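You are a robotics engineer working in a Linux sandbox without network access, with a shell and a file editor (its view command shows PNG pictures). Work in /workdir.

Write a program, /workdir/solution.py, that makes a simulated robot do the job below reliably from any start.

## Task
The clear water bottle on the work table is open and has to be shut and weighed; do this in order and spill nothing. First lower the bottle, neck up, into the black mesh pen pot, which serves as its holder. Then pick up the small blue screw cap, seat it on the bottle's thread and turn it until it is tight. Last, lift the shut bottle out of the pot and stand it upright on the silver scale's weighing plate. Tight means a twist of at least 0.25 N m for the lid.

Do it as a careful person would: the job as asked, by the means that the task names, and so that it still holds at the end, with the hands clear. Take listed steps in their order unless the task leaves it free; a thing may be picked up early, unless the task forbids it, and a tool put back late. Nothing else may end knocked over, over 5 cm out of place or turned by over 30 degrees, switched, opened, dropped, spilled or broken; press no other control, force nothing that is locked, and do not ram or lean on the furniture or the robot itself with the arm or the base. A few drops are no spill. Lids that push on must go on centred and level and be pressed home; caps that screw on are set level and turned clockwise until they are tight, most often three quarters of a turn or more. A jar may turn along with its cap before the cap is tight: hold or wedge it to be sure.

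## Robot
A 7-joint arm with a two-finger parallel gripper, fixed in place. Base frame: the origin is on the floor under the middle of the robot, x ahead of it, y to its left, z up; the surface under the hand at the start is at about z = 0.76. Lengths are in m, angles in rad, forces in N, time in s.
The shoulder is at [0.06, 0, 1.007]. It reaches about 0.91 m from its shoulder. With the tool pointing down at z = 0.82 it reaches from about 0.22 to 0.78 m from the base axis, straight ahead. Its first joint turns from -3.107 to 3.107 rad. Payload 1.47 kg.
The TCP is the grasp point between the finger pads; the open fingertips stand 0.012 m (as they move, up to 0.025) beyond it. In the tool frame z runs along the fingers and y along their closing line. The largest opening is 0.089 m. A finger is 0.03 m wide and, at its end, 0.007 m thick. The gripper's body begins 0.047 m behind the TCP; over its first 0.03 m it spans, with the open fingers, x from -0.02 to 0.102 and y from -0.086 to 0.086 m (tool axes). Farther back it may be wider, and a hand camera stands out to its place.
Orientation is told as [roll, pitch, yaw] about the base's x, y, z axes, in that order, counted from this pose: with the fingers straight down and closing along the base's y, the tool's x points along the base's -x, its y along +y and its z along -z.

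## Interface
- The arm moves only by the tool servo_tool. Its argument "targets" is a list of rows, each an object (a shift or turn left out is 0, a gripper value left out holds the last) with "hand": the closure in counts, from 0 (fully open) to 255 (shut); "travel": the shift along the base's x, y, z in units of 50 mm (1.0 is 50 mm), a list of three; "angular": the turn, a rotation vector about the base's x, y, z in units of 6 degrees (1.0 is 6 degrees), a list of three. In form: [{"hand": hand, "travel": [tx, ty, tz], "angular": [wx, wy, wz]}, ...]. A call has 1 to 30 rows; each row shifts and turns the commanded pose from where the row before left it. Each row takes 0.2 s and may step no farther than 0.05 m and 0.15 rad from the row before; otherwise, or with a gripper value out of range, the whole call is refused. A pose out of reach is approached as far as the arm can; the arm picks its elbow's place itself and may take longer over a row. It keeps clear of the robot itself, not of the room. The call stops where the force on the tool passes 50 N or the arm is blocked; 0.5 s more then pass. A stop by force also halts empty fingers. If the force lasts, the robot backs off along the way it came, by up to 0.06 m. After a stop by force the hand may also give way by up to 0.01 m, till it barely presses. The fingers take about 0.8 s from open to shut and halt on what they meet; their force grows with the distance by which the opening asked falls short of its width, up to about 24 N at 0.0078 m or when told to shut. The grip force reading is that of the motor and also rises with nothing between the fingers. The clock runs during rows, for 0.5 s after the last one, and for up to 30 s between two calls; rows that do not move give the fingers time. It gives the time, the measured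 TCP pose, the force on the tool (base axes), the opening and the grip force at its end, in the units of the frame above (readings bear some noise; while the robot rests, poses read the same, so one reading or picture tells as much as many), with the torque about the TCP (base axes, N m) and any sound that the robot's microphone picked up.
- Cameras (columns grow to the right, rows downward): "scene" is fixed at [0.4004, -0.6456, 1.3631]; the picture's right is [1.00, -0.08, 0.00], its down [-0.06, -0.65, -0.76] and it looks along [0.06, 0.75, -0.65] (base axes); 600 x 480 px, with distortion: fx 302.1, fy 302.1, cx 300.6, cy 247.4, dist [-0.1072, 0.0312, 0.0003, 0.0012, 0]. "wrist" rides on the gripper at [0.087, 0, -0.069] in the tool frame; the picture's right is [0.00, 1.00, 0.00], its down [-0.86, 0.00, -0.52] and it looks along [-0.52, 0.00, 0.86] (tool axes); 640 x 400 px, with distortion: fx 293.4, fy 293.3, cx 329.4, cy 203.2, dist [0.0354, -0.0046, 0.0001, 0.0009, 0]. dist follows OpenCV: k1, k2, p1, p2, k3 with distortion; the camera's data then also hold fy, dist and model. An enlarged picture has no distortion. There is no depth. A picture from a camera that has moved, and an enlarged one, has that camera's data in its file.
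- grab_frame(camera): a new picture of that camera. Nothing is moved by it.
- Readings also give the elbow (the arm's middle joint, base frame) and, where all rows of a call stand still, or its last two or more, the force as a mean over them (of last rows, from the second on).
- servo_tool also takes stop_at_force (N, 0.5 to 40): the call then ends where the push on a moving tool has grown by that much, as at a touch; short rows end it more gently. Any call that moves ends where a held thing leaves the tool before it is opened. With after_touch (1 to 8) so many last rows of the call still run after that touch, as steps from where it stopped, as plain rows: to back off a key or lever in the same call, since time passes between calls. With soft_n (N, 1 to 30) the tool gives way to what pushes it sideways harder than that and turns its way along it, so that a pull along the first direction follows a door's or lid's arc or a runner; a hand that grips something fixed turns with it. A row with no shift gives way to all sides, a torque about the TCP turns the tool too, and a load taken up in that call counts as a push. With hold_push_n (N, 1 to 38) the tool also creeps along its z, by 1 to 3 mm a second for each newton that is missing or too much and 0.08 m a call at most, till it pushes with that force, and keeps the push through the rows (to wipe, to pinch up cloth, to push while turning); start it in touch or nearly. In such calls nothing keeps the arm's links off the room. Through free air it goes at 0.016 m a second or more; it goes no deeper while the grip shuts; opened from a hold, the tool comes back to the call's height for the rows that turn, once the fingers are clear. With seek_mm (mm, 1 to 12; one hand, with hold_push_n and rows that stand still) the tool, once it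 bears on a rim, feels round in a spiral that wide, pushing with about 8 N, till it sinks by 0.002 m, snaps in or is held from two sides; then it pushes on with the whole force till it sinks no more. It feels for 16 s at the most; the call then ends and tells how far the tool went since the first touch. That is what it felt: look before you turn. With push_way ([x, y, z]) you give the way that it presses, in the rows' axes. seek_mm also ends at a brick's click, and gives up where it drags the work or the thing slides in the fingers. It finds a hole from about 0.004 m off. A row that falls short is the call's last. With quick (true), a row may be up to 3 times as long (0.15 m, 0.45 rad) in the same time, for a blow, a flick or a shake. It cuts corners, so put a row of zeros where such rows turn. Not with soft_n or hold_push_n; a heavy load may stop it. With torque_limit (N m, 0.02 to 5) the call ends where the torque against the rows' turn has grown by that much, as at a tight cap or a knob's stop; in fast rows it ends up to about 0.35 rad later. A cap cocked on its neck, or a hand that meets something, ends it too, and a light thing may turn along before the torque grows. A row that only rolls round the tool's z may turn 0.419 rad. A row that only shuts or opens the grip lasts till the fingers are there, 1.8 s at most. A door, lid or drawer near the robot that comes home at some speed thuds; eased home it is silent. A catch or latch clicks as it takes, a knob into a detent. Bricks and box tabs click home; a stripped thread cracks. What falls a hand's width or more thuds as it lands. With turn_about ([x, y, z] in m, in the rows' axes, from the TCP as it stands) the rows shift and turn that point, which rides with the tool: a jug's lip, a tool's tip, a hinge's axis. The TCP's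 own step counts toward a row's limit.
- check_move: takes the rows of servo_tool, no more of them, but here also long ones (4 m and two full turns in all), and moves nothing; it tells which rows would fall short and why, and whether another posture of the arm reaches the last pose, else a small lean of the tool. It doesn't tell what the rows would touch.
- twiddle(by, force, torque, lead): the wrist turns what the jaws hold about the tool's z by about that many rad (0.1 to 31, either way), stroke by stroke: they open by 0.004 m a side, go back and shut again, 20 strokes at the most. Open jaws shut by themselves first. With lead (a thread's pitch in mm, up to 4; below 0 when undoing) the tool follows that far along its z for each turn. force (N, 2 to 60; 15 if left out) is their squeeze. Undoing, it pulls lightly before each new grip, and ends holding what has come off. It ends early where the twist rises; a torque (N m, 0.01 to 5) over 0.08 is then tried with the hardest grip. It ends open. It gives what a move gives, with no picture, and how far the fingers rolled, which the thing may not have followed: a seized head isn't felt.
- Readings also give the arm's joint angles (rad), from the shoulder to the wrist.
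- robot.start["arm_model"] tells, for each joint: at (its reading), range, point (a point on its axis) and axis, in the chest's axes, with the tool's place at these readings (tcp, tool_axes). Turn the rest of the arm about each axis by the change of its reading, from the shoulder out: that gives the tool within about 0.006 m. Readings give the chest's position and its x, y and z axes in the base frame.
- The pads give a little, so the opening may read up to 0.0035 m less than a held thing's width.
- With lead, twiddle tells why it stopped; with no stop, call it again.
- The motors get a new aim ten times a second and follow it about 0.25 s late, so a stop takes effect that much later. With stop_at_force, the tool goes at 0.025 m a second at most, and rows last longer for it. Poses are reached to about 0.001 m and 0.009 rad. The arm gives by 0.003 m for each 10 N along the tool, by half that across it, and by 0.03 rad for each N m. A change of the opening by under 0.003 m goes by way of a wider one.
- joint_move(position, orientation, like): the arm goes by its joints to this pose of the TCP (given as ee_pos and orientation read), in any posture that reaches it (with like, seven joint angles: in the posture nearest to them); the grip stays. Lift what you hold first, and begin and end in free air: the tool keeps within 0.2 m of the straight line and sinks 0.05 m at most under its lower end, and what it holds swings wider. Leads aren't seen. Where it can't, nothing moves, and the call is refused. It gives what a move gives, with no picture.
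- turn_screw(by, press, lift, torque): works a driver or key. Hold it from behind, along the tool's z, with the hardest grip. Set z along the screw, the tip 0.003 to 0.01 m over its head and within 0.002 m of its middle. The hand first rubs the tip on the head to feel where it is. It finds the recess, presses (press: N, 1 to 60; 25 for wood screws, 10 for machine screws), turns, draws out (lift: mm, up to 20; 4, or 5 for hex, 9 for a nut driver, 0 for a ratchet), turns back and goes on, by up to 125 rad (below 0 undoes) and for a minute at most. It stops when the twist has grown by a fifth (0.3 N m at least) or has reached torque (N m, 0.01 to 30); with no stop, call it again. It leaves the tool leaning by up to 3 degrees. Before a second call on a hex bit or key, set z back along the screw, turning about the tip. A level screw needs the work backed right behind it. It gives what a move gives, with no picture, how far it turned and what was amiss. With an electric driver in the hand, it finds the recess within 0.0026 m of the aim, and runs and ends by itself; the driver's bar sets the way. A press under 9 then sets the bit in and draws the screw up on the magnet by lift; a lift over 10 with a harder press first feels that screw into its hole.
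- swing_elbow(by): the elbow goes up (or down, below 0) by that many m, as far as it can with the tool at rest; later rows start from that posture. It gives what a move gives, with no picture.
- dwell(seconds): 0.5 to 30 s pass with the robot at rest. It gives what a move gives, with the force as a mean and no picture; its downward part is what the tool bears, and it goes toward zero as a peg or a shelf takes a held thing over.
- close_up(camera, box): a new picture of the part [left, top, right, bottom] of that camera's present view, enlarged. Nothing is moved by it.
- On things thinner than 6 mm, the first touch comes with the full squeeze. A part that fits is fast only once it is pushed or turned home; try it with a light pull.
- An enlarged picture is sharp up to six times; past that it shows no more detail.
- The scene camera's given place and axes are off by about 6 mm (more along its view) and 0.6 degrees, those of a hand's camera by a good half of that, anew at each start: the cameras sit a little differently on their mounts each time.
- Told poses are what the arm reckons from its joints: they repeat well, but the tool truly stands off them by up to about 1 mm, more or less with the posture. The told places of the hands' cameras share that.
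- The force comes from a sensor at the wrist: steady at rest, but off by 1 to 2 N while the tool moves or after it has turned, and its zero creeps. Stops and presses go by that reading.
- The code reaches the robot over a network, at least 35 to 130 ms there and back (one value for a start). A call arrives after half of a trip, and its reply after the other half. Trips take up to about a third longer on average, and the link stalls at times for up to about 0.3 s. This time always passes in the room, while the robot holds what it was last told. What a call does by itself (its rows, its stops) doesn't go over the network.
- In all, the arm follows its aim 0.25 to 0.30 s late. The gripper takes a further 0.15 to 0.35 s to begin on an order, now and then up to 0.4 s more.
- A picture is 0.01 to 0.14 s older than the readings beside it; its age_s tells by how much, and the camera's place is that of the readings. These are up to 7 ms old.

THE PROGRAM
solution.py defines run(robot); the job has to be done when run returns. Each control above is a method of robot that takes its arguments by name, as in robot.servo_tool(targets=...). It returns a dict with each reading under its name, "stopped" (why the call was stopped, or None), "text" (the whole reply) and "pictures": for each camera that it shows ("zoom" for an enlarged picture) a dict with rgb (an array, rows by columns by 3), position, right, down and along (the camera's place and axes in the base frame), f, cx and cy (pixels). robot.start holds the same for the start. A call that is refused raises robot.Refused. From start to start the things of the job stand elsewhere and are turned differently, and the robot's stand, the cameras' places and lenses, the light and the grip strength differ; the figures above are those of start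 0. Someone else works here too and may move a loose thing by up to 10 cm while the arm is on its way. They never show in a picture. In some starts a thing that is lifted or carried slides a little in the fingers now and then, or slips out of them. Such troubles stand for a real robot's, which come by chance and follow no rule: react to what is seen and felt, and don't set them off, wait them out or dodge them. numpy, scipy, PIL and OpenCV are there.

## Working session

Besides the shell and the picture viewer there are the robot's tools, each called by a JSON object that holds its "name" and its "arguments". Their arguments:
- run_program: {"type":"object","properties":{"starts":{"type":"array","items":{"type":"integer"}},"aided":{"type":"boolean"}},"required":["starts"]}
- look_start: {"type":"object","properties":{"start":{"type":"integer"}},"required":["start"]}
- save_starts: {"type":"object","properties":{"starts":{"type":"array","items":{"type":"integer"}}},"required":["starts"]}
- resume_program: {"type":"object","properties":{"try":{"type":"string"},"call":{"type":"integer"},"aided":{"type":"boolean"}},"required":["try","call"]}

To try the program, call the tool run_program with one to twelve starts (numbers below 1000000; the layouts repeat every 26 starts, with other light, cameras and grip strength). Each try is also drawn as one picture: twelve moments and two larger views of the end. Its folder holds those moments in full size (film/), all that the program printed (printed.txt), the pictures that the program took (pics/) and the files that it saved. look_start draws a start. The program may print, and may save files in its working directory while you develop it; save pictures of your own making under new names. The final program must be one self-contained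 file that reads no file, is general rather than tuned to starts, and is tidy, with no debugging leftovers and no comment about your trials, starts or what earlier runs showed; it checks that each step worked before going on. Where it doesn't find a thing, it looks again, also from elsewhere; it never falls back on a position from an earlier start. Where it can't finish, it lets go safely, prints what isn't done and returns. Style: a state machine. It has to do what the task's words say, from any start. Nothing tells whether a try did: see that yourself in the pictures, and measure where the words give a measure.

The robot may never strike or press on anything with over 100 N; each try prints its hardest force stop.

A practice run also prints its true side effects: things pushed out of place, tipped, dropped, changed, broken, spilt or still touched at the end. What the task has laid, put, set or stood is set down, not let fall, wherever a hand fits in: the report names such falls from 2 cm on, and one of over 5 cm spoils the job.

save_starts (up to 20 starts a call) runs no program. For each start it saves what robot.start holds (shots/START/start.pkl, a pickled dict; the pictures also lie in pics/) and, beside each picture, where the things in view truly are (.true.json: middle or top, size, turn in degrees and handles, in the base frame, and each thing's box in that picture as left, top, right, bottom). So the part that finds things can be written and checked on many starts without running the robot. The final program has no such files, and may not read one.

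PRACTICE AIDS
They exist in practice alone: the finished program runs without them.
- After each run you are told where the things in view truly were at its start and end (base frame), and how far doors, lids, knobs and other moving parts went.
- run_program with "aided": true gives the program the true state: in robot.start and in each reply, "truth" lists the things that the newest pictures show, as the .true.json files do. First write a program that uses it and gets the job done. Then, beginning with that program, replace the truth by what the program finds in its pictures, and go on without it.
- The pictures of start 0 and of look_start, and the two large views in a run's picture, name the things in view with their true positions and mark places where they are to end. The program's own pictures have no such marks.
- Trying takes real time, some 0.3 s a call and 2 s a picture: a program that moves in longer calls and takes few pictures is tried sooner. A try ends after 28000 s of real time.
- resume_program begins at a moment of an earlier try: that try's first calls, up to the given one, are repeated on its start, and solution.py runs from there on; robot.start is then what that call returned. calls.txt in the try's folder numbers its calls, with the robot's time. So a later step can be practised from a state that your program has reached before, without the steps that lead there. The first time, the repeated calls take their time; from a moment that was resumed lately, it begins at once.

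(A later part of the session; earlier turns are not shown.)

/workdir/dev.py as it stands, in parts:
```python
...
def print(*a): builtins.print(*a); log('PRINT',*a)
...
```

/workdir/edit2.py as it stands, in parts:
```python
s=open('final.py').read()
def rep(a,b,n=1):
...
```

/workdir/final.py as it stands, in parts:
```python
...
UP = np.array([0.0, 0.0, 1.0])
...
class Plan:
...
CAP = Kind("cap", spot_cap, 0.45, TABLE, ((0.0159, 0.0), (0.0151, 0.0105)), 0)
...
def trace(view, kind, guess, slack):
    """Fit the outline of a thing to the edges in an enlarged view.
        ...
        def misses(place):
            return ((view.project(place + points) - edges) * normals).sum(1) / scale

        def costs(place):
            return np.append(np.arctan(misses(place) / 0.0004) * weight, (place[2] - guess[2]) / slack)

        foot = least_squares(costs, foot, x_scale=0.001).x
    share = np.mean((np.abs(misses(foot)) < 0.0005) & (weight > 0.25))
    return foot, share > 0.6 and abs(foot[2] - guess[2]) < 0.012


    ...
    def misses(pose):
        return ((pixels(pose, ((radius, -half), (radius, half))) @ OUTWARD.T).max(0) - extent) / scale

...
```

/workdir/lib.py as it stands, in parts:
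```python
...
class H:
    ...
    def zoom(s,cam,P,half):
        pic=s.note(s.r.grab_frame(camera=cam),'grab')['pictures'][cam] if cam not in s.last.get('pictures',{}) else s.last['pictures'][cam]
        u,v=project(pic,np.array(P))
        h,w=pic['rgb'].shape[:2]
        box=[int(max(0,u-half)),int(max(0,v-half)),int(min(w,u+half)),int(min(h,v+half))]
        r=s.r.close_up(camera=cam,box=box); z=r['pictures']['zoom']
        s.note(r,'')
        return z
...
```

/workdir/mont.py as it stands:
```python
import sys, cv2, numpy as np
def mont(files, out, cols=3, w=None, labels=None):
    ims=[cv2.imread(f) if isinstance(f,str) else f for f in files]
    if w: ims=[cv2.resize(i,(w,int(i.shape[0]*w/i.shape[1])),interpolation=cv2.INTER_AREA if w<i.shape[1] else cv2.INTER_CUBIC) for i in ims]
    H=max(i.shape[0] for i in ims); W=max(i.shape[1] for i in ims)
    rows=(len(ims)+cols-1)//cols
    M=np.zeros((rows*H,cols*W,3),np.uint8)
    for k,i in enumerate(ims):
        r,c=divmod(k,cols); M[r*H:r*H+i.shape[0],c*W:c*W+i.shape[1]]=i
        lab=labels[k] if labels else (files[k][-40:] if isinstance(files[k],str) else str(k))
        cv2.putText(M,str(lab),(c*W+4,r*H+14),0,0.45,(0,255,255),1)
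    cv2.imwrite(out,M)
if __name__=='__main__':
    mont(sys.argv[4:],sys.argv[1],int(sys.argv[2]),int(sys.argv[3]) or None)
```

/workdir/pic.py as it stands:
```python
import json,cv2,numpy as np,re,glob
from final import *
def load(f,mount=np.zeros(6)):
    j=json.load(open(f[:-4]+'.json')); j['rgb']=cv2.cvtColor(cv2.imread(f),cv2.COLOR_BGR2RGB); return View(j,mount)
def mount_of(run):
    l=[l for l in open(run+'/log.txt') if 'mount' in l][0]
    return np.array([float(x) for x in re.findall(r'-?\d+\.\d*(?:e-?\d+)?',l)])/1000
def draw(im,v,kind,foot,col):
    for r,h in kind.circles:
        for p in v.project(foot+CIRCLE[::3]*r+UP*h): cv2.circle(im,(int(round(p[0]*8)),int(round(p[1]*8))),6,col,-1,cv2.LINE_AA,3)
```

{"name": "run_program", "arguments": {"starts": [1000,1001,1002,1003,1004,1005,1006,1007,1008,1009,1010,1011]}}

```text
start 1000: the program ran to its end; ended at 189 s after 133 calls; force stops 0; side effects: none; picture: runs/040_start1000/film.png
truly, at the start (base frame, m): water bottle middle [0.472, -0.037, 0.866], turned 69.0 degrees; pen pot middle [0.505, -0.288, 0.809], turned -82.0 degrees; kitchen scale pan top [0.327, -0.38, 0.778], turned -90.0 degrees
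truly, at the end (base frame, m): water bottle middle [0.326, -0.376, 0.884], turned 8.0 degrees; pen pot middle [0.507, -0.288, 0.809], turned -85.0 degrees; lid middle [0.326, -0.376, 0.988], turned 146.0 degrees; kitchen scale middle [0.309, -0.38, 0.769], turned -90.0 degrees; kitchen scale tare button middle [0.223, -0.435, 0.779], slid to -0.0 (shut 0.0, open 0.002)
truly, parts that move: kraft box right lip tab turns from 90 (shut) to 0 (open) degrees: 90 at the start, 90 to 90 on the way, 90 at the end; kraft box right lid flap turns from 90 (shut) to 0 (open) degrees: 77 at the start, 77 to 77 on the way, 77 at the end; kraft box right side wall turns from 90 (shut) to 0 (open) degrees: 90 at the start, 90 to 90 on the way, 90 at the end; kraft box lid lip turns from 90 (shut) to 0 (open) degrees: 79 at the start, 79 to 79 on the way, 79 at the end; kraft box lid turns from 90 (shut) to 0 (open) degrees: 90.6 at the start, 90.6 to 90.6 on the way, 90.6 at the end; kraft box front wall turns from 90 (shut) to 0 (open) degrees: 90.5 at the start, 90.5 to 90.5 on the way, 90.5 at the end; kraft box left lid flap turns from 90 (shut) to 0 (open) degrees: 77 at the start, 77 to 77 on the way, 77 at the end; kraft box left lip tab turns from 90 (shut) to 0 (open) degrees: 90 at the start, 90 to 90 on the way, 90 at the end
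Done: the bottle is shut tight and stands on the scale.

start 1001: the program ran to its end; ended at 204 s after 151 calls; force stops 0; side effects: none; picture: runs/040_start1001/film.png
truly, at the start (base frame, m): water bottle middle [0.178, 0.815, 0.866], turned -21.0 degrees; pen pot middle [0.265, 0.599, 0.809], turned -20.0 degrees; kitchen scale pan top [0.545, 0.568, 0.778], turned 0.0 degrees; lid middle [0.265, 0.48, 0.766], turned 0.0 degrees
truly, at the end (base frame, m): water bottle middle [0.546, 0.565, 0.884], turned -81.0 degrees; pen pot middle [0.265, 0.599, 0.809], turned -22.0 degrees; kitchen scale pan top [0.545, 0.568, 0.778], turned 0.0 degrees; lid middle [0.546, 0.565, 0.988], turned 153.0 degrees; kitchen scale middle [0.545, 0.55, 0.769], turned 0.0 degrees; kitchen scale tare button middle [0.6, 0.464, 0.779], slid to -0.0 (shut 0.0, open 0.002); top blank left front flap middle [0.688, 0.606, 0.783], turned to -0.0 degrees (shut 90.0, open 0.0); second blank left front flap middle [0.688, 0.606, 0.782], turned to -0.0 degrees (shut 90.0, open 0.0); third blank left front flap middle [0.687, 0.607, 0.781], turned to -0.0 degrees (shut 90.0, open 0.0); fourth blank left front flap middle [0.687, 0.606, 0.781], turned to -0.0 degrees (shut 90.0, open 0.0); fifth blank left front flap middle [0.686, 0.607, 0.78], turned to -0.0 degrees (shut 90.0, open 0.0); sixth blank left front flap middle [0.686, 0.606, 0.779], turned to -0.0 degrees (shut 90.0, open 0.0); eleventh blank left front flap middle [0.68, 0.607, 0.775], turned to -0.0 degrees (shut 90.0, open 0.0); seventh blank left front flap middle [0.685, 0.608, 0.778], turned to -0.0 degrees (shut 90.0, open 0.0); eighth blank left front flap middle [0.685, 0.608,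 0.777], turned to -0.0 degrees (shut 90.0, open 0.0); twelfth blank left front flap middle [0.68, 0.607, 0.774], turned to -0.0 degrees (shut 90.0, open 0.0)
truly, parts that move: kraft box right lid flap turns from 90 (shut) to 0 (open) degrees: 77 at the start, 77 to 77 on the way, 77 at the end; kraft box lid lip turns from 90 (shut) to 0 (open) degrees: 79 at the start, 79 to 79 on the way, 79 at the end; kraft box lid turns from 90 (shut) to 0 (open) degrees: 90.6 at the start, 90.6 to 90.6 on the way, 90.6 at the end; kraft box front wall turns from 90 (shut) to 0 (open) degrees: 90.5 at the start, 90.5 to 90.5 on the way, 90.5 at the end; kraft box right lip tab turns from 90 (shut) to 0 (open) degrees: 90 at the start, 90 to 90 on the way, 90 at the end; kraft box right front flap turns from 90 (shut) to 0 (open) degrees: 90 at the start, 90 to 90 on the way, 90 at the end; kraft box right side wall turns from 90 (shut) to 0 (open) degrees: 90 at the start, 90 to 90 on the way, 90 at the end; kraft box left lip tab turns from 90 (shut) to 0 (open) degrees: 90 at the start, 90 to 90 on the way, 90 at the end
Done: the bottle is shut tight and stands on the scale.

start 1002: the program ran to its end; ended at 226 s after 171 calls; force stops 0; side effects: none; picture: runs/040_start1002/film.png
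truly, at the start (base frame, m): water bottle middle [-0.007, 0.563, 0.866], turned -97.0 degrees; pen pot middle [0.267, 0.619, 0.809], turned 120.0 degrees; kitchen scale pan top [0.43, 0.386, 0.778], turned 0.0 degrees; lid middle [0.15, 0.298, 0.766], turned 0.0 degrees; kitchen scale middle [0.43, 0.368, 0.769], turned 0.0 degrees
truly, at the end (base frame, m): water bottle middle [0.429, 0.387, 0.884], turned 150.0 degrees; pen pot middle [0.267, 0.618, 0.809], turned 118.0 degrees; kitchen scale pan top [0.43, 0.386, 0.778], turned 0.0 degrees; lid middle [0.429, 0.387, 0.988], turned 69.0 degrees; kitchen scale middle [0.43, 0.368, 0.769], turned 0.0 degrees; kitchen scale tare button middle [0.485, 0.282, 0.779], slid to -0.0 (shut 0.0, open 0.002); top blank left front flap middle [0.688, 0.556, 0.783], turned to -0.0 degrees (shut 90.0, open 0.0)
truly, parts that move: kraft box right lid flap turns from 90 (shut) to 0 (open) degrees: 77 at the start, 77 to 77 on the way, 77 at the end; kraft box lid lip turns from 90 (shut) to 0 (open) degrees: 79 at the start, 79 to 79 on the way, 79 at the end; kraft box lid turns from 90 (shut) to 0 (open) degrees: 90.6 at the start, 90.6 to 90.6 on the way, 90.6 at the end; kraft box right side wall turns from 90 (shut) to 0 (open) degrees: 90 at the start, 90 to 90 on the way, 90 at the end; kraft box front wall turns from 90 (shut) to 0 (open) degrees: 90.5 at the start, 90.5 to 90.5 on the way, 90.5 at the end; kraft box left lid flap turns from 90 (shut) to 0 (open) degrees: 77 at the start, 77 to 77 on the way, 77 at the end; kraft box right lip tab turns from 90 (shut) to 0 (open) degrees: 90 at the start, 90 to 90 on the way, 90 at the end; kraft box left lip tab turns from 90 (shut) to 0 (open) degrees: 90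 at the start, 90 to 90 on the way, 90 at the end
seat_cap: stopped in row 7: the held thing left the tool; the commanded pose is now the measured one
Done: the bottle is shut tight and stands on the scale.

start 1003: the program ran to its end; ended at 192 s after 140 calls; force stops 0; side effects: none; picture: runs/040_start1003/film.png
truly, at the start (base frame, m): water bottle middle [0.103, 0.734, 0.866], turned -75.0 degrees; pen pot middle [0.208, 0.523, 0.809], turned -13.0 degrees; kitchen scale pan top [0.495, 0.518, 0.778], turned 0.0 degrees
truly, at the end (base frame, m): water bottle middle [0.495, 0.519, 0.884], turned -123.0 degrees; pen pot middle [0.209, 0.525, 0.809], turned -15.0 degrees; kitchen scale pan top [0.495, 0.518, 0.778], turned 0.0 degrees; lid middle [0.495, 0.519, 0.988], turned 62.0 degrees; kitchen scale middle [0.495, 0.5, 0.769], turned 0.0 degrees; kitchen scale tare button middle [0.55, 0.414, 0.779], slid to -0.0 (shut 0.0, open 0.002); top blank left front flap middle [0.638, 0.556, 0.783], turned to -0.0 degrees (shut 90.0, open 0.0); second blank left front flap middle [0.638, 0.556, 0.782], turned to -0.0 degrees (shut 90.0, open 0.0); third blank left front flap middle [0.637, 0.557, 0.781], turned to -0.0 degrees (shut 90.0, open 0.0); fourth blank left front flap middle [0.637, 0.556, 0.781], turned to -0.0 degrees (shut 90.0, open 0.0); fifth blank left front flap middle [0.636, 0.557, 0.78], turned to -0.0 degrees (shut 90.0, open 0.0); sixth blank left front flap middle [0.636, 0.556, 0.779], turned to -0.0 degrees (shut 90.0, open 0.0); seventh blank left front flap middle [0.635, 0.558, 0.778], turned to -0.0 degrees (shut 90.0, open 0.0); eleventh blank left front flap middle [0.63, 0.557, 0.775],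 turned to -0.0 degrees (shut 90.0, open 0.0); eighth blank left front flap middle [0.635, 0.558, 0.777], turned to -0.0 degrees (shut 90.0, open 0.0); twelfth blank left front flap middle [0.63, 0.557, 0.774], turned to -0.0 degrees (shut 90.0, open 0.0)
truly, parts that move: kraft box right lip tab turns from 90 (shut) to 0 (open) degrees: 90 at the start, 90 to 90 on the way, 90 at the end; kraft box right lid flap turns from 90 (shut) to 0 (open) degrees: 77 at the start, 77 to 77 on the way, 77 at the end; kraft box lid lip turns from 90 (shut) to 0 (open) degrees: 79 at the start, 79 to 79 on the way, 79 at the end; kraft box lid turns from 90 (shut) to 0 (open) degrees: 90.6 at the start, 90.6 to 90.6 on the way, 90.6 at the end; kraft box right side wall turns from 90 (shut) to 0 (open) degrees: 90 at the start, 90 to 90 on the way, 90 at the end; kraft box front wall turns from 90 (shut) to 0 (open) degrees: 90.5 at the start, 90.5 to 90.5 on the way, 90.5 at the end; kraft box left lid flap turns from 90 (shut) to 0 (open) degrees: 77 at the start, 77 to 77 on the way, 77 at the end; kraft box right front flap turns from 90 (shut) to 0 (open) degrees: 90 at the start, 90 to 90 on the way, 90 at the end
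Done: the bottle is shut tight and stands on the scale.

start 1004: the program ran to its end; ended at 215 s after 164 calls; force stops 0; side effects: none; picture: runs/040_start1004/film.png
truly, at the start (base frame, m): water bottle middle [-0.009, 0.643, 0.866], turned -14.0 degrees; pen pot middle [0.258, 0.581, 0.809], turned -168.0 degrees; kitchen scale pan top [0.38, 0.427, 0.778], turned 0.0 degrees
truly, at the end (base frame, m): water bottle middle [0.379, 0.425, 0.884], turned -64.0 degrees; pen pot middle [0.258, 0.582, 0.809], turned -170.0 degrees; lid middle [0.379, 0.425, 0.988], turned 156.0 degrees; kitchen scale middle [0.38, 0.409, 0.769], turned 0.0 degrees; kitchen scale tare button middle [0.435, 0.323, 0.779], slid to -0.0 (shut 0.0, open 0.002); top blank left front flap middle [0.638, 0.556, 0.783], turned to -0.0 degrees (shut 90.0, open 0.0); eleventh blank left front flap middle [0.63, 0.557, 0.775], turned to -0.0 degrees (shut 90.0, open 0.0); nineteenth blank left front flap middle [0.623, 0.557, 0.769], turned to -0.0 degrees (shut 90.0, open 0.0); twenty-ninth blank left front flap middle [0.617, 0.548, 0.761], turned to 0.0 degrees (shut 90.0, open 0.0); twenty-sixth blank left front flap middle [0.616, 0.556, 0.763], turned to 0.0 degrees (shut 90.0, open 0.0)
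truly, parts that move: kraft box right lip tab turns from 90 (shut) to 0 (open) degrees: 90 at the start, 90 to 90 on the way, 90 at the end; kraft box right lid flap turns from 90 (shut) to 0 (open) degrees: 77 at the start, 77 to 77 on the way, 77 at the end; kraft box lid turns from 90 (shut) to 0 (open) degrees: 90.6 at the start, 90.6 to 90.6 on the way, 90.6 at the end; kraft box right side wall turns from 90 (shut) to 0 (open) degrees: 90 at the start, 90 to 90 on the way, 90 at the end; kraft box lid lip turns from 90 (shut) to 0 (open) degrees: 79 at the start, 79 to 79 on the way, 79 at the end; kraft box front wall turns from 90 (shut) to 0 (open) degrees: 90.5 at the start, 90.5 to 90.5 on the way, 90.5 at the end; kraft box left lip tab turns from 90 (shut) to 0 (open) degrees: 90 at the start, 90 to 90 on the way, 90 at the end; kraft box left lid flap turns from 90 (shut) to 0 (open) degrees: 77 at the start, 77 to 77 on the way, 77 at the end
seat_cap: stopped in row 11: the held thing left the tool; the commanded pose is now the measured one
Done: the bottle is shut tight and stands on the scale.

start 1005: the program ran to its end; ended at 186 s after 134 calls; force stops 0; side effects: none; picture: runs/040_start1005/film.png
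truly, at the start (base frame, m): water bottle middle [0.566, -0.078, 0.866], turned -40.0 degrees; pen pot middle [0.522, -0.196, 0.809], turned -19.0 degrees; kitchen scale pan top [0.344, -0.38, 0.778], turned -90.0 degrees; kraft box lid lip middle [0.573, 0.18, 0.824], turned to 79.0 degrees (shut 90.0, open 0.0); kraft box front wall middle [0.579, 0.18, 0.801], turned to 90.5 degrees (shut 90.0, open 0.0); kraft box lid middle [0.635, 0.18, 0.843], turned to 90.6 degrees (shut 90.0, open 0.0); kraft box right lid flap middle [0.635, 0.087, 0.827], turned to 77.0 degrees (shut 90.0, open 0.0); kraft box left lid flap middle [0.635, 0.272, 0.827], turned to 77.0 degrees (shut 90.0, open 0.0); kraft box right side wall middle [0.636, 0.094, 0.801], turned to 90.0 degrees (shut 90.0, open 0.0); lid middle [0.256, -0.1, 0.766], turned -90.0 degrees; kraft box right back flap middle [0.676, 0.096, 0.802], turned to 94.0 degrees (shut 90.0, open 0.0)
truly, at the end (base frame, m): water bottle middle [0.346, -0.379, 0.884], turned -94.0 degrees; pen pot middle [0.527, -0.199, 0.809], turned -27.0 degrees; lid middle [0.346, -0.379, 0.988], turned 43.0 degrees; kitchen scale middle [0.326, -0.38, 0.769], turned -90.0 degrees; kitchen scale tare button middle [0.24, -0.435, 0.779], slid to -0.0 (shut 0.0, open 0.002); top blank left front flap middle [0.505, -0.638, 0.783], turned to -0.0 degrees (shut 90.0, open 0.0); eleventh blank left front flap middle [0.507, -0.63, 0.775], turned to -0.0 degrees (shut 90.0, open 0.0); twenty-ninth blank left front flap middle [0.497, -0.617, 0.761], turned to 0.0 degrees (shut 90.0, open 0.0); nineteenth blank left front flap middle [0.507, -0.623, 0.769], turned to -0.0 degrees (shut 90.0, open 0.0); twenty-sixth blank left front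 flap middle [0.506, -0.616, 0.763], turned to 0.0 degrees (shut 90.0, open 0.0)
truly, parts that move: kraft box lid lip turns from 90 (shut) to 0 (open) degrees: 79 at the start, 79 to 79 on the way, 79 at the end; kraft box front wall turns from 90 (shut) to 0 (open) degrees: 90.5 at the start, 90.5 to 90.5 on the way, 90.5 at the end; kraft box lid turns from 90 (shut) to 0 (open) degrees: 90.6 at the start, 90.6 to 90.6 on the way, 90.6 at the end; kraft box right lid flap turns from 90 (shut) to 0 (open) degrees: 77 at the start, 77 to 77 on the way, 77 at the end; kraft box left lid flap turns from 90 (shut) to 0 (open) degrees: 77 at the start, 77 to 77 on the way, 77 at the end; kraft box right side wall turns from 90 (shut) to 0 (open) degrees: 90 at the start, 90 to 90 on the way, 90 at the end; kraft box right back flap turns from 90 (shut) to 0 (open) degrees: 94 at the start, 94 to 94 on the way, 94 at the end; kraft box right lip tab turns from 90 (shut) to 0 (open) degrees: 90 at the start, 90 to 90 on the way, 90 at the end
Done: the bottle is shut tight and stands on the scale.

start 1006: the program ran to its end; ended at 277 s after 205 calls; force stops 0; side effects: none; picture: runs/040_start1006/film.png
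truly, at the start (base frame, m): water bottle middle [0.633, -0.044, 0.866], turned 81.0 degrees; pen pot middle [0.49, -0.163, 0.809], turned 129.0 degrees; kitchen scale pan top [0.41, -0.38, 0.778], turned -90.0 degrees; kitchen scale middle [0.392, -0.38, 0.769], turned -90.0 degrees; kitchen scale tare button middle [0.306, -0.435, 0.779], slid to -0.0 (shut 0.0, open 0.002); lid middle [0.322, -0.1, 0.766], turned -90.0 degrees
truly, at the end (base frame, m): water bottle middle [0.408, -0.379, 0.884], turned 22.0 degrees; pen pot middle [0.492, -0.164, 0.809], turned 126.0 degrees; lid middle [0.408, -0.379, 0.988], turned 56.0 degrees; kitchen scale middle [0.392, -0.38, 0.769], turned -90.0 degrees; kitchen scale tare button middle [0.306, -0.435, 0.779], slid to -0.0 (shut 0.0, open 0.002); top blank left front flap middle [0.505, -0.638, 0.783], turned to -0.0 degrees (shut 90.0, open 0.0); eleventh blank left front flap middle [0.507, -0.63, 0.775], turned to -0.0 degrees (shut 90.0, open 0.0); nineteenth blank left front flap middle [0.507, -0.623, 0.769], turned to -0.0 degrees (shut 90.0, open 0.0); seventh blank left front flap middle [0.507, -0.635, 0.778], turned to -0.0 degrees (shut 90.0, open 0.0); twenty-sixth blank left front flap middle [0.506, -0.616, 0.763], turned to 0.0 degrees (shut 90.0, open 0.0); fifteenth blank left front flap middle [0.508, -0.628, 0.772], turned to -0.0 degrees (shut 90.0, open 0.0); twenty-second blank left front flap middle [0.508, -0.62, 0.767], turned to -0.0 degrees (shut 90.0, open 0.0); twenty-ninth blank left front flap middle [0.497, -0.617, 0.761], turned to 0.0 degrees (shut 90.0, open 0.0)
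truly, parts that move: kitchen scale tare button slides from 0 (shut) to 2 (open) mm: -0 at the start, -0 to -0 on the way, -0 at the end; kraft box right lid flap turns from 90 (shut) to 0 (open) degrees: 77 at the start, 77 to 77 on the way, 77 at the end; kraft box right lip tab turns from 90 (shut) to 0 (open) degrees: 90 at the start, 90 to 90 on the way, 90 at the end; kraft box right side wall turns from 90 (shut) to 0 (open) degrees: 90 at the start, 90 to 90 on the way, 90 at the end; kraft box lid turns from 90 (shut) to 0 (open) degrees: 90.6 at the start, 90.6 to 90.6 on the way, 90.6 at the end; kraft box lid lip turns from 90 (shut) to 0 (open) degrees: 79 at the start, 79 to 79 on the way, 79 at the end; kraft box front wall turns from 90 (shut) to 0 (open) degrees: 90.5 at the start, 90.5 to 90.5 on the way, 90.5 at the end; kraft box back wall turns from 90 (shut) to 0 (open) degrees: 90.1 at the start, 90.1 to 90.1 on the way, 90.1 at the end
seat_cap: the cap is not seen in the fingers
seat_cap: the cap is not seen in the fingers
Done: the bottle is shut tight and stands on the scale.

start 1007: the program ran to its end; ended at 179 s after 133 calls; force stops 0; side effects: none; picture: runs/040_start1007/film.png
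truly, at the start (base frame, m): water bottle middle [0.378, 0.458, 0.866], turned -122.0 degrees; pen pot middle [0.536, 0.399, 0.809], turned 162.0 degrees; kitchen scale pan top [0.611, 0.074, 0.778], turned -45.0 degrees
truly, at the end (base frame, m): water bottle middle [0.609, 0.077, 0.884], turned 179.0 degrees; pen pot middle [0.537, 0.401, 0.809], turned 158.0 degrees; lid middle [0.609, 0.077, 0.988], turned 84.0 degrees; kitchen scale middle [0.598, 0.061, 0.769], turned -45.0 degrees; kitchen scale tare button middle [0.576, -0.039, 0.779], slid to -0.0 (shut 0.0, open 0.002); top blank left front flap middle [0.879, -0.023, 0.783], turned to -0.0 degrees (shut 90.0, open 0.0); eleventh blank left front flap middle [0.875, -0.017, 0.775], turned to -0.0 degrees (shut 90.0, open 0.0); nineteenth blank left front flap middle [0.869, -0.011, 0.769], turned to -0.0 degrees (shut 90.0, open 0.0); twenty-sixth blank left front flap middle [0.864, -0.007, 0.763], turned to 0.0 degrees (shut 90.0, open 0.0); twenty-ninth blank left front flap middle [0.859, -0.014, 0.761], turned to 0.0 degrees (shut 90.0, open 0.0); twenty-second blank left front flap middle [0.869, -0.009, 0.767], turned to -0.0 degrees (shut 90.0, open 0.0)
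truly, parts that move: kraft box right lip tab turns from 90 (shut) to 0 (open) degrees: 90 at the start, 90 to 90 on the way, 90 at the end; kraft box lid lip turns from 90 (shut) to 0 (open) degrees: 79 at the start, 79 to 79 on the way, 79 at the end; kraft box right lid flap turns from 90 (shut) to 0 (open) degrees: 77 at the start, 77 to 77 on the way, 77 at the end; kraft box lid turns from 90 (shut) to 0 (open) degrees: 90.6 at the start, 90.6 to 90.6 on the way, 90.6 at the end; kraft box front wall turns from 90 (shut) to 0 (open) degrees: 90.5 at the start, 90.5 to 90.5 on the way, 90.5 at the end; kraft box right side wall turns from 90 (shut) to 0 (open) degrees: 90 at the start, 90 to 90 on the way, 90 at the end; kraft box left lip tab turns from 90 (shut) to 0 (open) degrees: 90 at the start, 90 to 90 on the way, 90 at the end; kraft box left lid flap turns from 90 (shut) to 0 (open) degrees: 77 at the start, 77 to 77 on the way, 77 at the end
Done: the bottle is shut tight and stands on the scale.

start 1008: the program ran to its end; ended at 202 s after 148 calls; force stops 0; side effects: none; picture: runs/040_start1008/film.png
truly, at the start (base frame, m): water bottle middle [0.047, 0.555, 0.866], turned 78.0 degrees; pen pot middle [0.205, 0.744, 0.809], turned 152.0 degrees; kitchen scale pan top [0.537, 0.518, 0.778], turned 0.0 degrees; kitchen scale tare button middle [0.592, 0.414, 0.779], slid to -0.0 (shut 0.0, open 0.002); lid middle [0.257, 0.43, 0.766], turned 0.0 degrees; kitchen scale middle [0.537, 0.5, 0.769], turned 0.0 degrees
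truly, at the end (base frame, m): water bottle middle [0.536, 0.52, 0.884], turned 7.0 degrees; pen pot middle [0.205, 0.745, 0.809], turned 149.0 degrees; lid middle [0.536, 0.52, 0.988], turned 90.0 degrees; kitchen scale middle [0.537, 0.5, 0.769], turned 0.0 degrees; kitchen scale tare button middle [0.592, 0.414, 0.779], slid to -0.0 (shut 0.0, open 0.002); top blank left front flap middle [0.688, 0.556, 0.783], turned to -0.0 degrees (shut 90.0, open 0.0); second blank left front flap middle [0.688, 0.556, 0.782], turned to -0.0 degrees (shut 90.0, open 0.0); third blank left front flap middle [0.687, 0.557, 0.781], turned to -0.0 degrees (shut 90.0, open 0.0); fourth blank left front flap middle [0.687, 0.556, 0.781], turned to -0.0 degrees (shut 90.0, open 0.0); fifth blank left front flap middle [0.686, 0.557, 0.78], turned to -0.0 degrees (shut 90.0, open 0.0); sixth blank left front flap middle [0.686, 0.556, 0.779], turned to -0.0 degrees (shut 90.0, open 0.0); seventh blank left front flap middle [0.685, 0.558, 0.778], turned to -0.0 degrees (shut 90.0, open 0.0); eleventh blank left front flap middle [0.68, 0.557, 0.775], turned to -0.0 degrees (shut 90.0, open 0.0); eighth blank left front flap middle [0.685, 0.558, 0.777], turned to -0.0 degrees (shut 90.0, open 0.0); twelfth blank left front flap middle [0.68, 0.557, 0.774], turned to -0.0 degrees (shut 90.0, open 0.0); ninth blank left front flap middle [0.684, 0.557, 0.777], turned to -0.0 degrees (shut 90.0, open 0.0)
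truly, parts that move: kitchen scale tare button slides from 0 (shut) to 2 (open) mm: -0 at the start, -0 to -0 on the way, -0 at the end; kraft box lid lip turns from 90 (shut) to 0 (open) degrees: 79 at the start, 79 to 79 on the way, 79 at the end; kraft box front wall turns from 90 (shut) to 0 (open) degrees: 90.5 at the start, 90.5 to 90.5 on the way, 90.5 at the end; kraft box lid turns from 90 (shut) to 0 (open) degrees: 90.6 at the start, 90.6 to 90.6 on the way, 90.6 at the end; kraft box right lid flap turns from 90 (shut) to 0 (open) degrees: 77 at the start, 77 to 77 on the way, 77 at the end; kraft box right side wall turns from 90 (shut) to 0 (open) degrees: 90 at the start, 90 to 90 on the way, 90 at the end; kraft box left lid flap turns from 90 (shut) to 0 (open) degrees: 77 at the start, 77 to 77 on the way, 77 at the end; kraft box back wall turns from 90 (shut) to 0 (open) degrees: 90.1 at the start, 90.1 to 90.1 on the way, 90.1 at the end
Done: the bottle is shut tight and stands on the scale.

start 1009: the program ran to its end; ended at 184 s after 134 calls; force stops 0; side effects: none; picture: runs/040_start1009/film.png
truly, at the start (base frame, m): water bottle middle [0.018, 0.618, 0.866], turned 145.0 degrees; pen pot middle [0.159, 0.603, 0.809], turned -29.0 degrees; kitchen scale pan top [0.38, 0.429, 0.778], turned 0.0 degrees; lid middle [0.1, 0.341, 0.766], turned 0.0 degrees; kitchen scale middle [0.38, 0.411, 0.769], turned 0.0 degrees
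truly, at the end (base frame, m): water bottle middle [0.379, 0.429, 0.884], turned 97.0 degrees; pen pot middle [0.159, 0.603, 0.809], turned -31.0 degrees; lid middle [0.379, 0.429, 0.988], turned 131.0 degrees; kitchen scale middle [0.38, 0.411, 0.769], turned 0.0 degrees; kitchen scale tare button middle [0.435, 0.325, 0.779], slid to -0.0 (shut 0.0, open 0.002); top blank left front flap middle [0.638, 0.556, 0.783], turned to -0.0 degrees (shut 90.0, open 0.0); third blank left front flap middle [0.637, 0.557, 0.781], turned to -0.0 degrees (shut 90.0, open 0.0); eleventh blank left front flap middle [0.63, 0.557, 0.775], turned to -0.0 degrees (shut 90.0, open 0.0); nineteenth blank left front flap middle [0.623, 0.557, 0.769], turned to -0.0 degrees (shut 90.0, open 0.0); seventh blank left front flap middle [0.635, 0.558, 0.778], turned to -0.0 degrees (shut 90.0, open 0.0); twenty-ninth blank left front flap middle [0.617, 0.548, 0.761], turned to 0.0 degrees (shut 90.0, open 0.0); twenty-sixth blank left front flap middle [0.616, 0.556, 0.763], turned to 0.0 degrees (shut 90.0, open 0.0); fifteenth blank left front flap middle [0.628, 0.558, 0.772], turned to -0.0 degrees (shut 90.0, open 0.0); twenty-second blank left front flap middle [0.62, 0.558, 0.767], turned to -0.0 degrees (shut 90.0, open 0.0)
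truly, parts that move: kraft box right lip tab turns from 90 (shut) to 0 (open) degrees: 90 at the start, 90 to 90 on the way, 90 at the end; kraft box right lid flap turns from 90 (shut) to 0 (open) degrees: 77 at the start, 77 to 77 on the way, 77 at the end; kraft box right side wall turns from 90 (shut) to 0 (open) degrees: 90 at the start, 90 to 90 on the way, 90 at the end; kraft box lid lip turns from 90 (shut) to 0 (open) degrees: 79 at the start, 79 to 79 on the way, 79 at the end; kraft box lid turns from 90 (shut) to 0 (open) degrees: 90.6 at the start, 90.6 to 90.6 on the way, 90.6 at the end; kraft box front wall turns from 90 (shut) to 0 (open) degrees: 90.5 at the start, 90.5 to 90.5 on the way, 90.5 at the end; kraft box back wall turns from 90 (shut) to 0 (open) degrees: 90.1 at the start, 90.1 to 90.1 on the way, 90.1 at the end; kraft box left lid flap turns from 90 (shut) to 0 (open) degrees: 77 at the start, 77 to 77 on the way, 77 at the end
Done: the bottle is shut tight and stands on the scale.

start 1010: the program ran to its end; ended at 178 s after 133 calls; force stops 0; side effects: none; picture: runs/040_start1010/film.png
truly, at the start (base frame, m): water bottle middle [0.589, 0.051, 0.866], turned 59.0 degrees; pen pot middle [0.641, -0.119, 0.809], turned 32.0 degrees; kitchen scale pan top [0.404, -0.38, 0.778], turned -90.0 degrees
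truly, at the end (base frame, m): water bottle middle [0.405, -0.381, 0.884], turned -8.0 degrees; pen pot middle [0.642, -0.12, 0.809], turned 30.0 degrees; lid middle [0.405, -0.381, 0.988], turned 31.0 degrees; kitchen scale middle [0.386, -0.38, 0.769], turned -90.0 degrees; kitchen scale tare button middle [0.3, -0.435, 0.779], slid to -0.0 (shut 0.0, open 0.002); top blank left front flap middle [0.555, -0.638, 0.783], turned to -0.0 degrees (shut 90.0, open 0.0); second blank left front flap middle [0.556, -0.638, 0.782], turned to -0.0 degrees (shut 90.0, open 0.0); third blank left front flap middle [0.557, -0.637, 0.781], turned to -0.0 degrees (shut 90.0, open 0.0); eleventh blank left front flap middle [0.557, -0.63, 0.775], turned to -0.0 degrees (shut 90.0, open 0.0); twenty-ninth blank left front flap middle [0.547, -0.617, 0.761], turned to 0.0 degrees (shut 90.0, open 0.0); nineteenth blank left front flap middle [0.557, -0.623, 0.769], turned to -0.0 degrees (shut 90.0, open 0.0); seventh blank left front flap middle [0.557, -0.635, 0.778], turned to -0.0 degrees (shut 90.0, open 0.0); twenty-sixth blank left front flap middle [0.556, -0.616, 0.763], turned to 0.0 degrees (shut 90.0, open 0.0); fifteenth blank left front flap middle [0.558, -0.628, 0.772], turned to -0.0 degrees (shut 90.0, open 0.0); twenty-second blank left front flap middle [0.558, -0.62, 0.767], turned to -0.0 degrees (shut 90.0, open 0.0)
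truly, parts that move: kraft box right lid flap turns from 90 (shut) to 0 (open) degrees: 77 at the start, 77 to 77 on the way, 77 at the end; kraft box lid lip turns from 90 (shut) to 0 (open) degrees: 79 at the start, 79 to 79 on the way, 79 at the end; kraft box lid turns from 90 (shut) to 0 (open) degrees: 90.6 at the start, 90.6 to 90.6 on the way, 90.6 at the end; kraft box right side wall turns from 90 (shut) to 0 (open) degrees: 90 at the start, 90 to 90 on the way, 90 at the end; kraft box front wall turns from 90 (shut) to 0 (open) degrees: 90.5 at the start, 90.5 to 90.5 on the way, 90.5 at the end; kraft box back wall turns from 90 (shut) to 0 (open) degrees: 90.1 at the start, 90.1 to 90.1 on the way, 90.1 at the end; kraft box left lid flap turns from 90 (shut) to 0 (open) degrees: 77 at the start, 77 to 77 on the way, 77 at the end; kraft box right lip tab turns from 90 (shut) to 0 (open) degrees: 90 at the start, 90 to 90 on the way, 90 at the end
Done: the bottle is shut tight and stands on the scale.

start 1011: the program ran to its end; ended at 184 s after 133 calls; force stops 0; side effects: none; picture: runs/040_start1011/film.png
truly, at the start (base frame, m): water bottle middle [0.58, -0.017, 0.866], turned -86.0 degrees; pen pot middle [0.576, -0.122, 0.809], turned -10.0 degrees; kitchen scale pan top [0.468, -0.44, 0.778], turned -90.0 degrees; lid middle [0.38, -0.16, 0.766], turned -90.0 degrees; kitchen scale middle [0.45, -0.44, 0.769], turned -90.0 degrees; kitchen scale tare button middle [0.364, -0.495, 0.779], slid to -0.0 (shut 0.0, open 0.002)
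truly, at the end (base frame, m): water bottle middle [0.471, -0.437, 0.884], turned -145.0 degrees; pen pot middle [0.578, -0.121, 0.809], turned -12.0 degrees; lid middle [0.471, -0.437, 0.988], turned 45.0 degrees; kitchen scale middle [0.45, -0.44, 0.769], turned -90.0 degrees; kitchen scale tare button middle [0.364, -0.495, 0.779], slid to -0.0 (shut 0.0, open 0.002); top blank left front flap middle [0.505, -0.638, 0.783], turned to -0.0 degrees (shut 90.0, open 0.0); third blank left front flap middle [0.507, -0.637, 0.781], turned to -0.0 degrees (shut 90.0, open 0.0); seventh blank left front flap middle [0.507, -0.635, 0.778], turned to -0.0 degrees (shut 90.0, open 0.0); eleventh blank left front flap middle [0.507, -0.63, 0.775], turned to -0.0 degrees (shut 90.0, open 0.0); nineteenth blank left front flap middle [0.507, -0.623, 0.769], turned to -0.0 degrees (shut 90.0, open 0.0); fifteenth blank left front flap middle [0.508, -0.628, 0.772], turned to -0.0 degrees (shut 90.0, open 0.0); twenty-second blank left front flap middle [0.508, -0.62, 0.767], turned to -0.0 degrees (shut 90.0, open 0.0); twenty-sixth blank left front flap middle [0.506, -0.616, 0.763], turned to 0.0 degrees (shut 90.0, open 0.0); twenty-ninth blank left front flap middle [0.497, -0.617, 0.761], turned to 0.0 degrees (shut 90.0, open 0.0); top blank left side wall middle [0.603, -0.645, 0.783], turned to -0.0 degrees (shut 90.0, open 0.0); third blank left side wall middle [0.605, -0.644, 0.781], turned to -0.0 degrees (shut 90.0, open 0.0)
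truly, parts that move: kitchen scale tare button slides from 0 (shut) to 2 (open) mm: -0 at the start, -0 to -0 on the way, -0 at the end; kraft box right lip tab turns from 90 (shut) to 0 (open) degrees: 90 at the start, 90 to 90 on the way, 90 at the end; kraft box right lid flap turns from 90 (shut) to 0 (open) degrees: 77 at the start, 77 to 77 on the way, 77 at the end; kraft box lid lip turns from 90 (shut) to 0 (open) degrees: 79 at the start, 79 to 79 on the way, 79 at the end; kraft box lid turns from 90 (shut) to 0 (open) degrees: 90.6 at the start, 90.6 to 90.6 on the way, 90.6 at the end; kraft box front wall turns from 90 (shut) to 0 (open) degrees: 90.5 at the start, 90.5 to 90.5 on the way, 90.5 at the end; kraft box right side wall turns from 90 (shut) to 0 (open) degrees: 90 at the start, 90 to 90 on the way, 90 at the end; kraft box left lid flap turns from 90 (shut) to 0 (open) degrees: 77 at the start, 77 to 77 on the way, 77 at the end
Done: the bottle is shut tight and stands on the scale.
```

```bash
cd /workdir; ls runs/040_start1006/pics/*zoom.png | xargs -n1 basename | tr '\n' ' '; python - <<'E'
import glob,json,numpy as np
from mont import mont
fs=sorted(glob.glob('runs/040_start1006/pics/*zoom.png'))
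sel=fs[11:32]
mont(sel,'v/a2.png',7,180,[f[-12:-9] for f in sel])
E
```

```text
009_zoom.png 012_zoom.png 015_zoom.png 019_zoom.png 022_zoom.png 025_zoom.png 029_zoom.png 041_zoom.png 051_zoom.png 055_zoom.png 060_zoom.png 067_zoom.png 073_zoom.png 075_zoom.png 090_zoom.png 098_zoom.png 103_zoom.png 110_zoom.png 116_zoom.png 118_zoom.png 132_zoom.png 139_zoom.png 144_zoom.png 150_zoom.png 156_zoom.png 158_zoom.png 190_zoom.png 210_zoom.png 213_zoom.png 233_zoom.png 
```

View /workdir/v/a2.png

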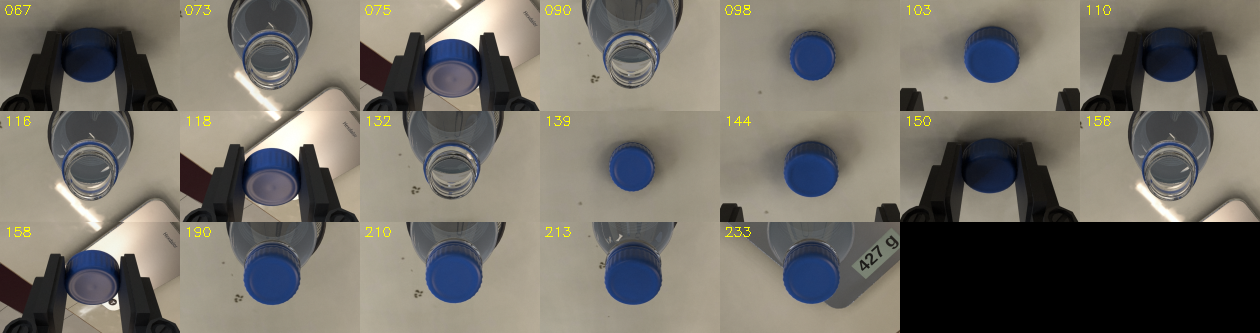

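```bash
cd /workdir; cat > t_held.py <<'E'
import glob,json,sys,re,importlib,types
from pic import *
from mont import mont
src=open('final.py').read().replace('    return foot, share > 0.6','    _S[0]=share; _E[0]=edges,weight,misses(foot)\n    return foot, share > 0.6')
def module(src):
    m=types.ModuleType('m'); m._S=[0]; m._E=[0]; exec(src,m.__dict__); return m
def held():
    for run in sorted(glob.glob('runs/03[4-9]_*')+glob.glob('runs/04*')):
        for f in sorted(glob.glob(run+'/pics/*zoom.png')):
            j=json.load(open(f[:-4]+'.json'))
            im=cv2.imread(f); h,w=im.shape[:2]
            low=im[int(h*.8):]; 
            if (low[:,int(w*.05):int(w*.3)].max(2)<70).mean()>.55 and (low[:,int(w*.7):int(w*.95)].max(2)<70).mean()>.55: yield f
def guess_for(v):
    # tool axes from camera axes
    r,d,a=v.told_axes; z=-0.52*d+0.86*a; z/=np.linalg.norm(z); x=np.cross(r,z)
    tcp=v.told_position-0.087*x+0.069*z
    return tcp+0.027*z,np.column_stack([x,r,z]),tcp
if __name__=='__main__':
    m=module(src); fs=list(held()); print(len(fs)); res=[]
    for f in fs:
        v=load(f); g,ax,tcp=guess_for(v)
        b=cv2.blur(v.blue,(5,5))>0.4; 
        best=max(((m.trace(v,CAP,g-s*UP+dy*ax[:,1],0.004),m._S[0],m._E[0]) for s in (0,.004,-.004) for dy in (0,-.003,.003)),key=lambda r:r[1])
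        res.append((best[1],f,best[2]))
    res.sort(key=lambda r:r[0]); print(np.round(np.percentile([r[0] for r in res],[0,2,5,10,25,50]),2))
    ims=[]
    for s,f,(e,w,mi) in res[:8]:
        im=cv2.imread(f)
        for p,ww,x in zip(e,w,mi): cv2.circle(im,(int(p[0]),int(p[1])),3,(0,255,0) if abs(x)<.0005 and ww>.25 else (0,0,255),-1)
        ims.append(im[:330,140:500])
    mont(ims,'v/a2.png',4,300,[f'{r[0]:.2f} {r[1][5:18]} {r[1][-12:-9]}' for r in res[:8]])
    import pickle; pickle.dump(fs,open('held.pkl','wb'))
E
python t_held.py
```

```text
139
[0.04 0.08 0.13 0.22 0.75 0.82]
```

View /workdir/v/a2.png

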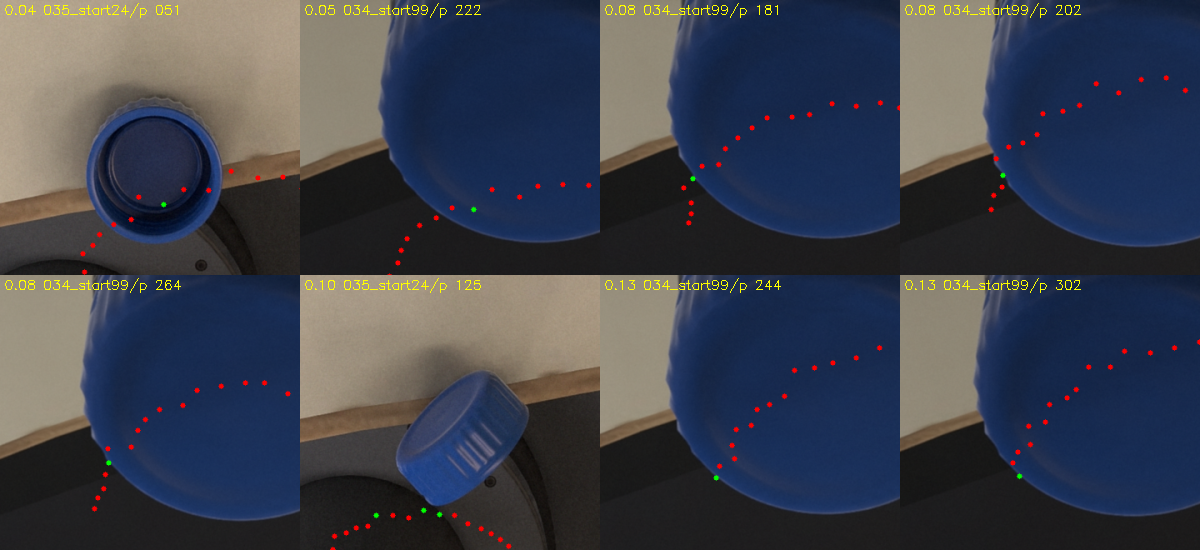

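```bash
cd /workdir; python - <<'E'
s=open('t_held.py').read()
s=s.replace(">.55: yield f",">.55 and abs(j['f']/F0-1)<.1 and abs(j['cy']-CY0)<60: yield f")
s=s.replace("def held():","_j=json.load(open('runs/040_start1006/pics/075_zoom.json')); F0,CY0=_j['f'],_j['cy']\ndef held():")
open('t_held.py','w').write(s)
E
python t_held.py
```

```text
110
[0.37 0.69 0.74 0.77 0.8  0.85]
```

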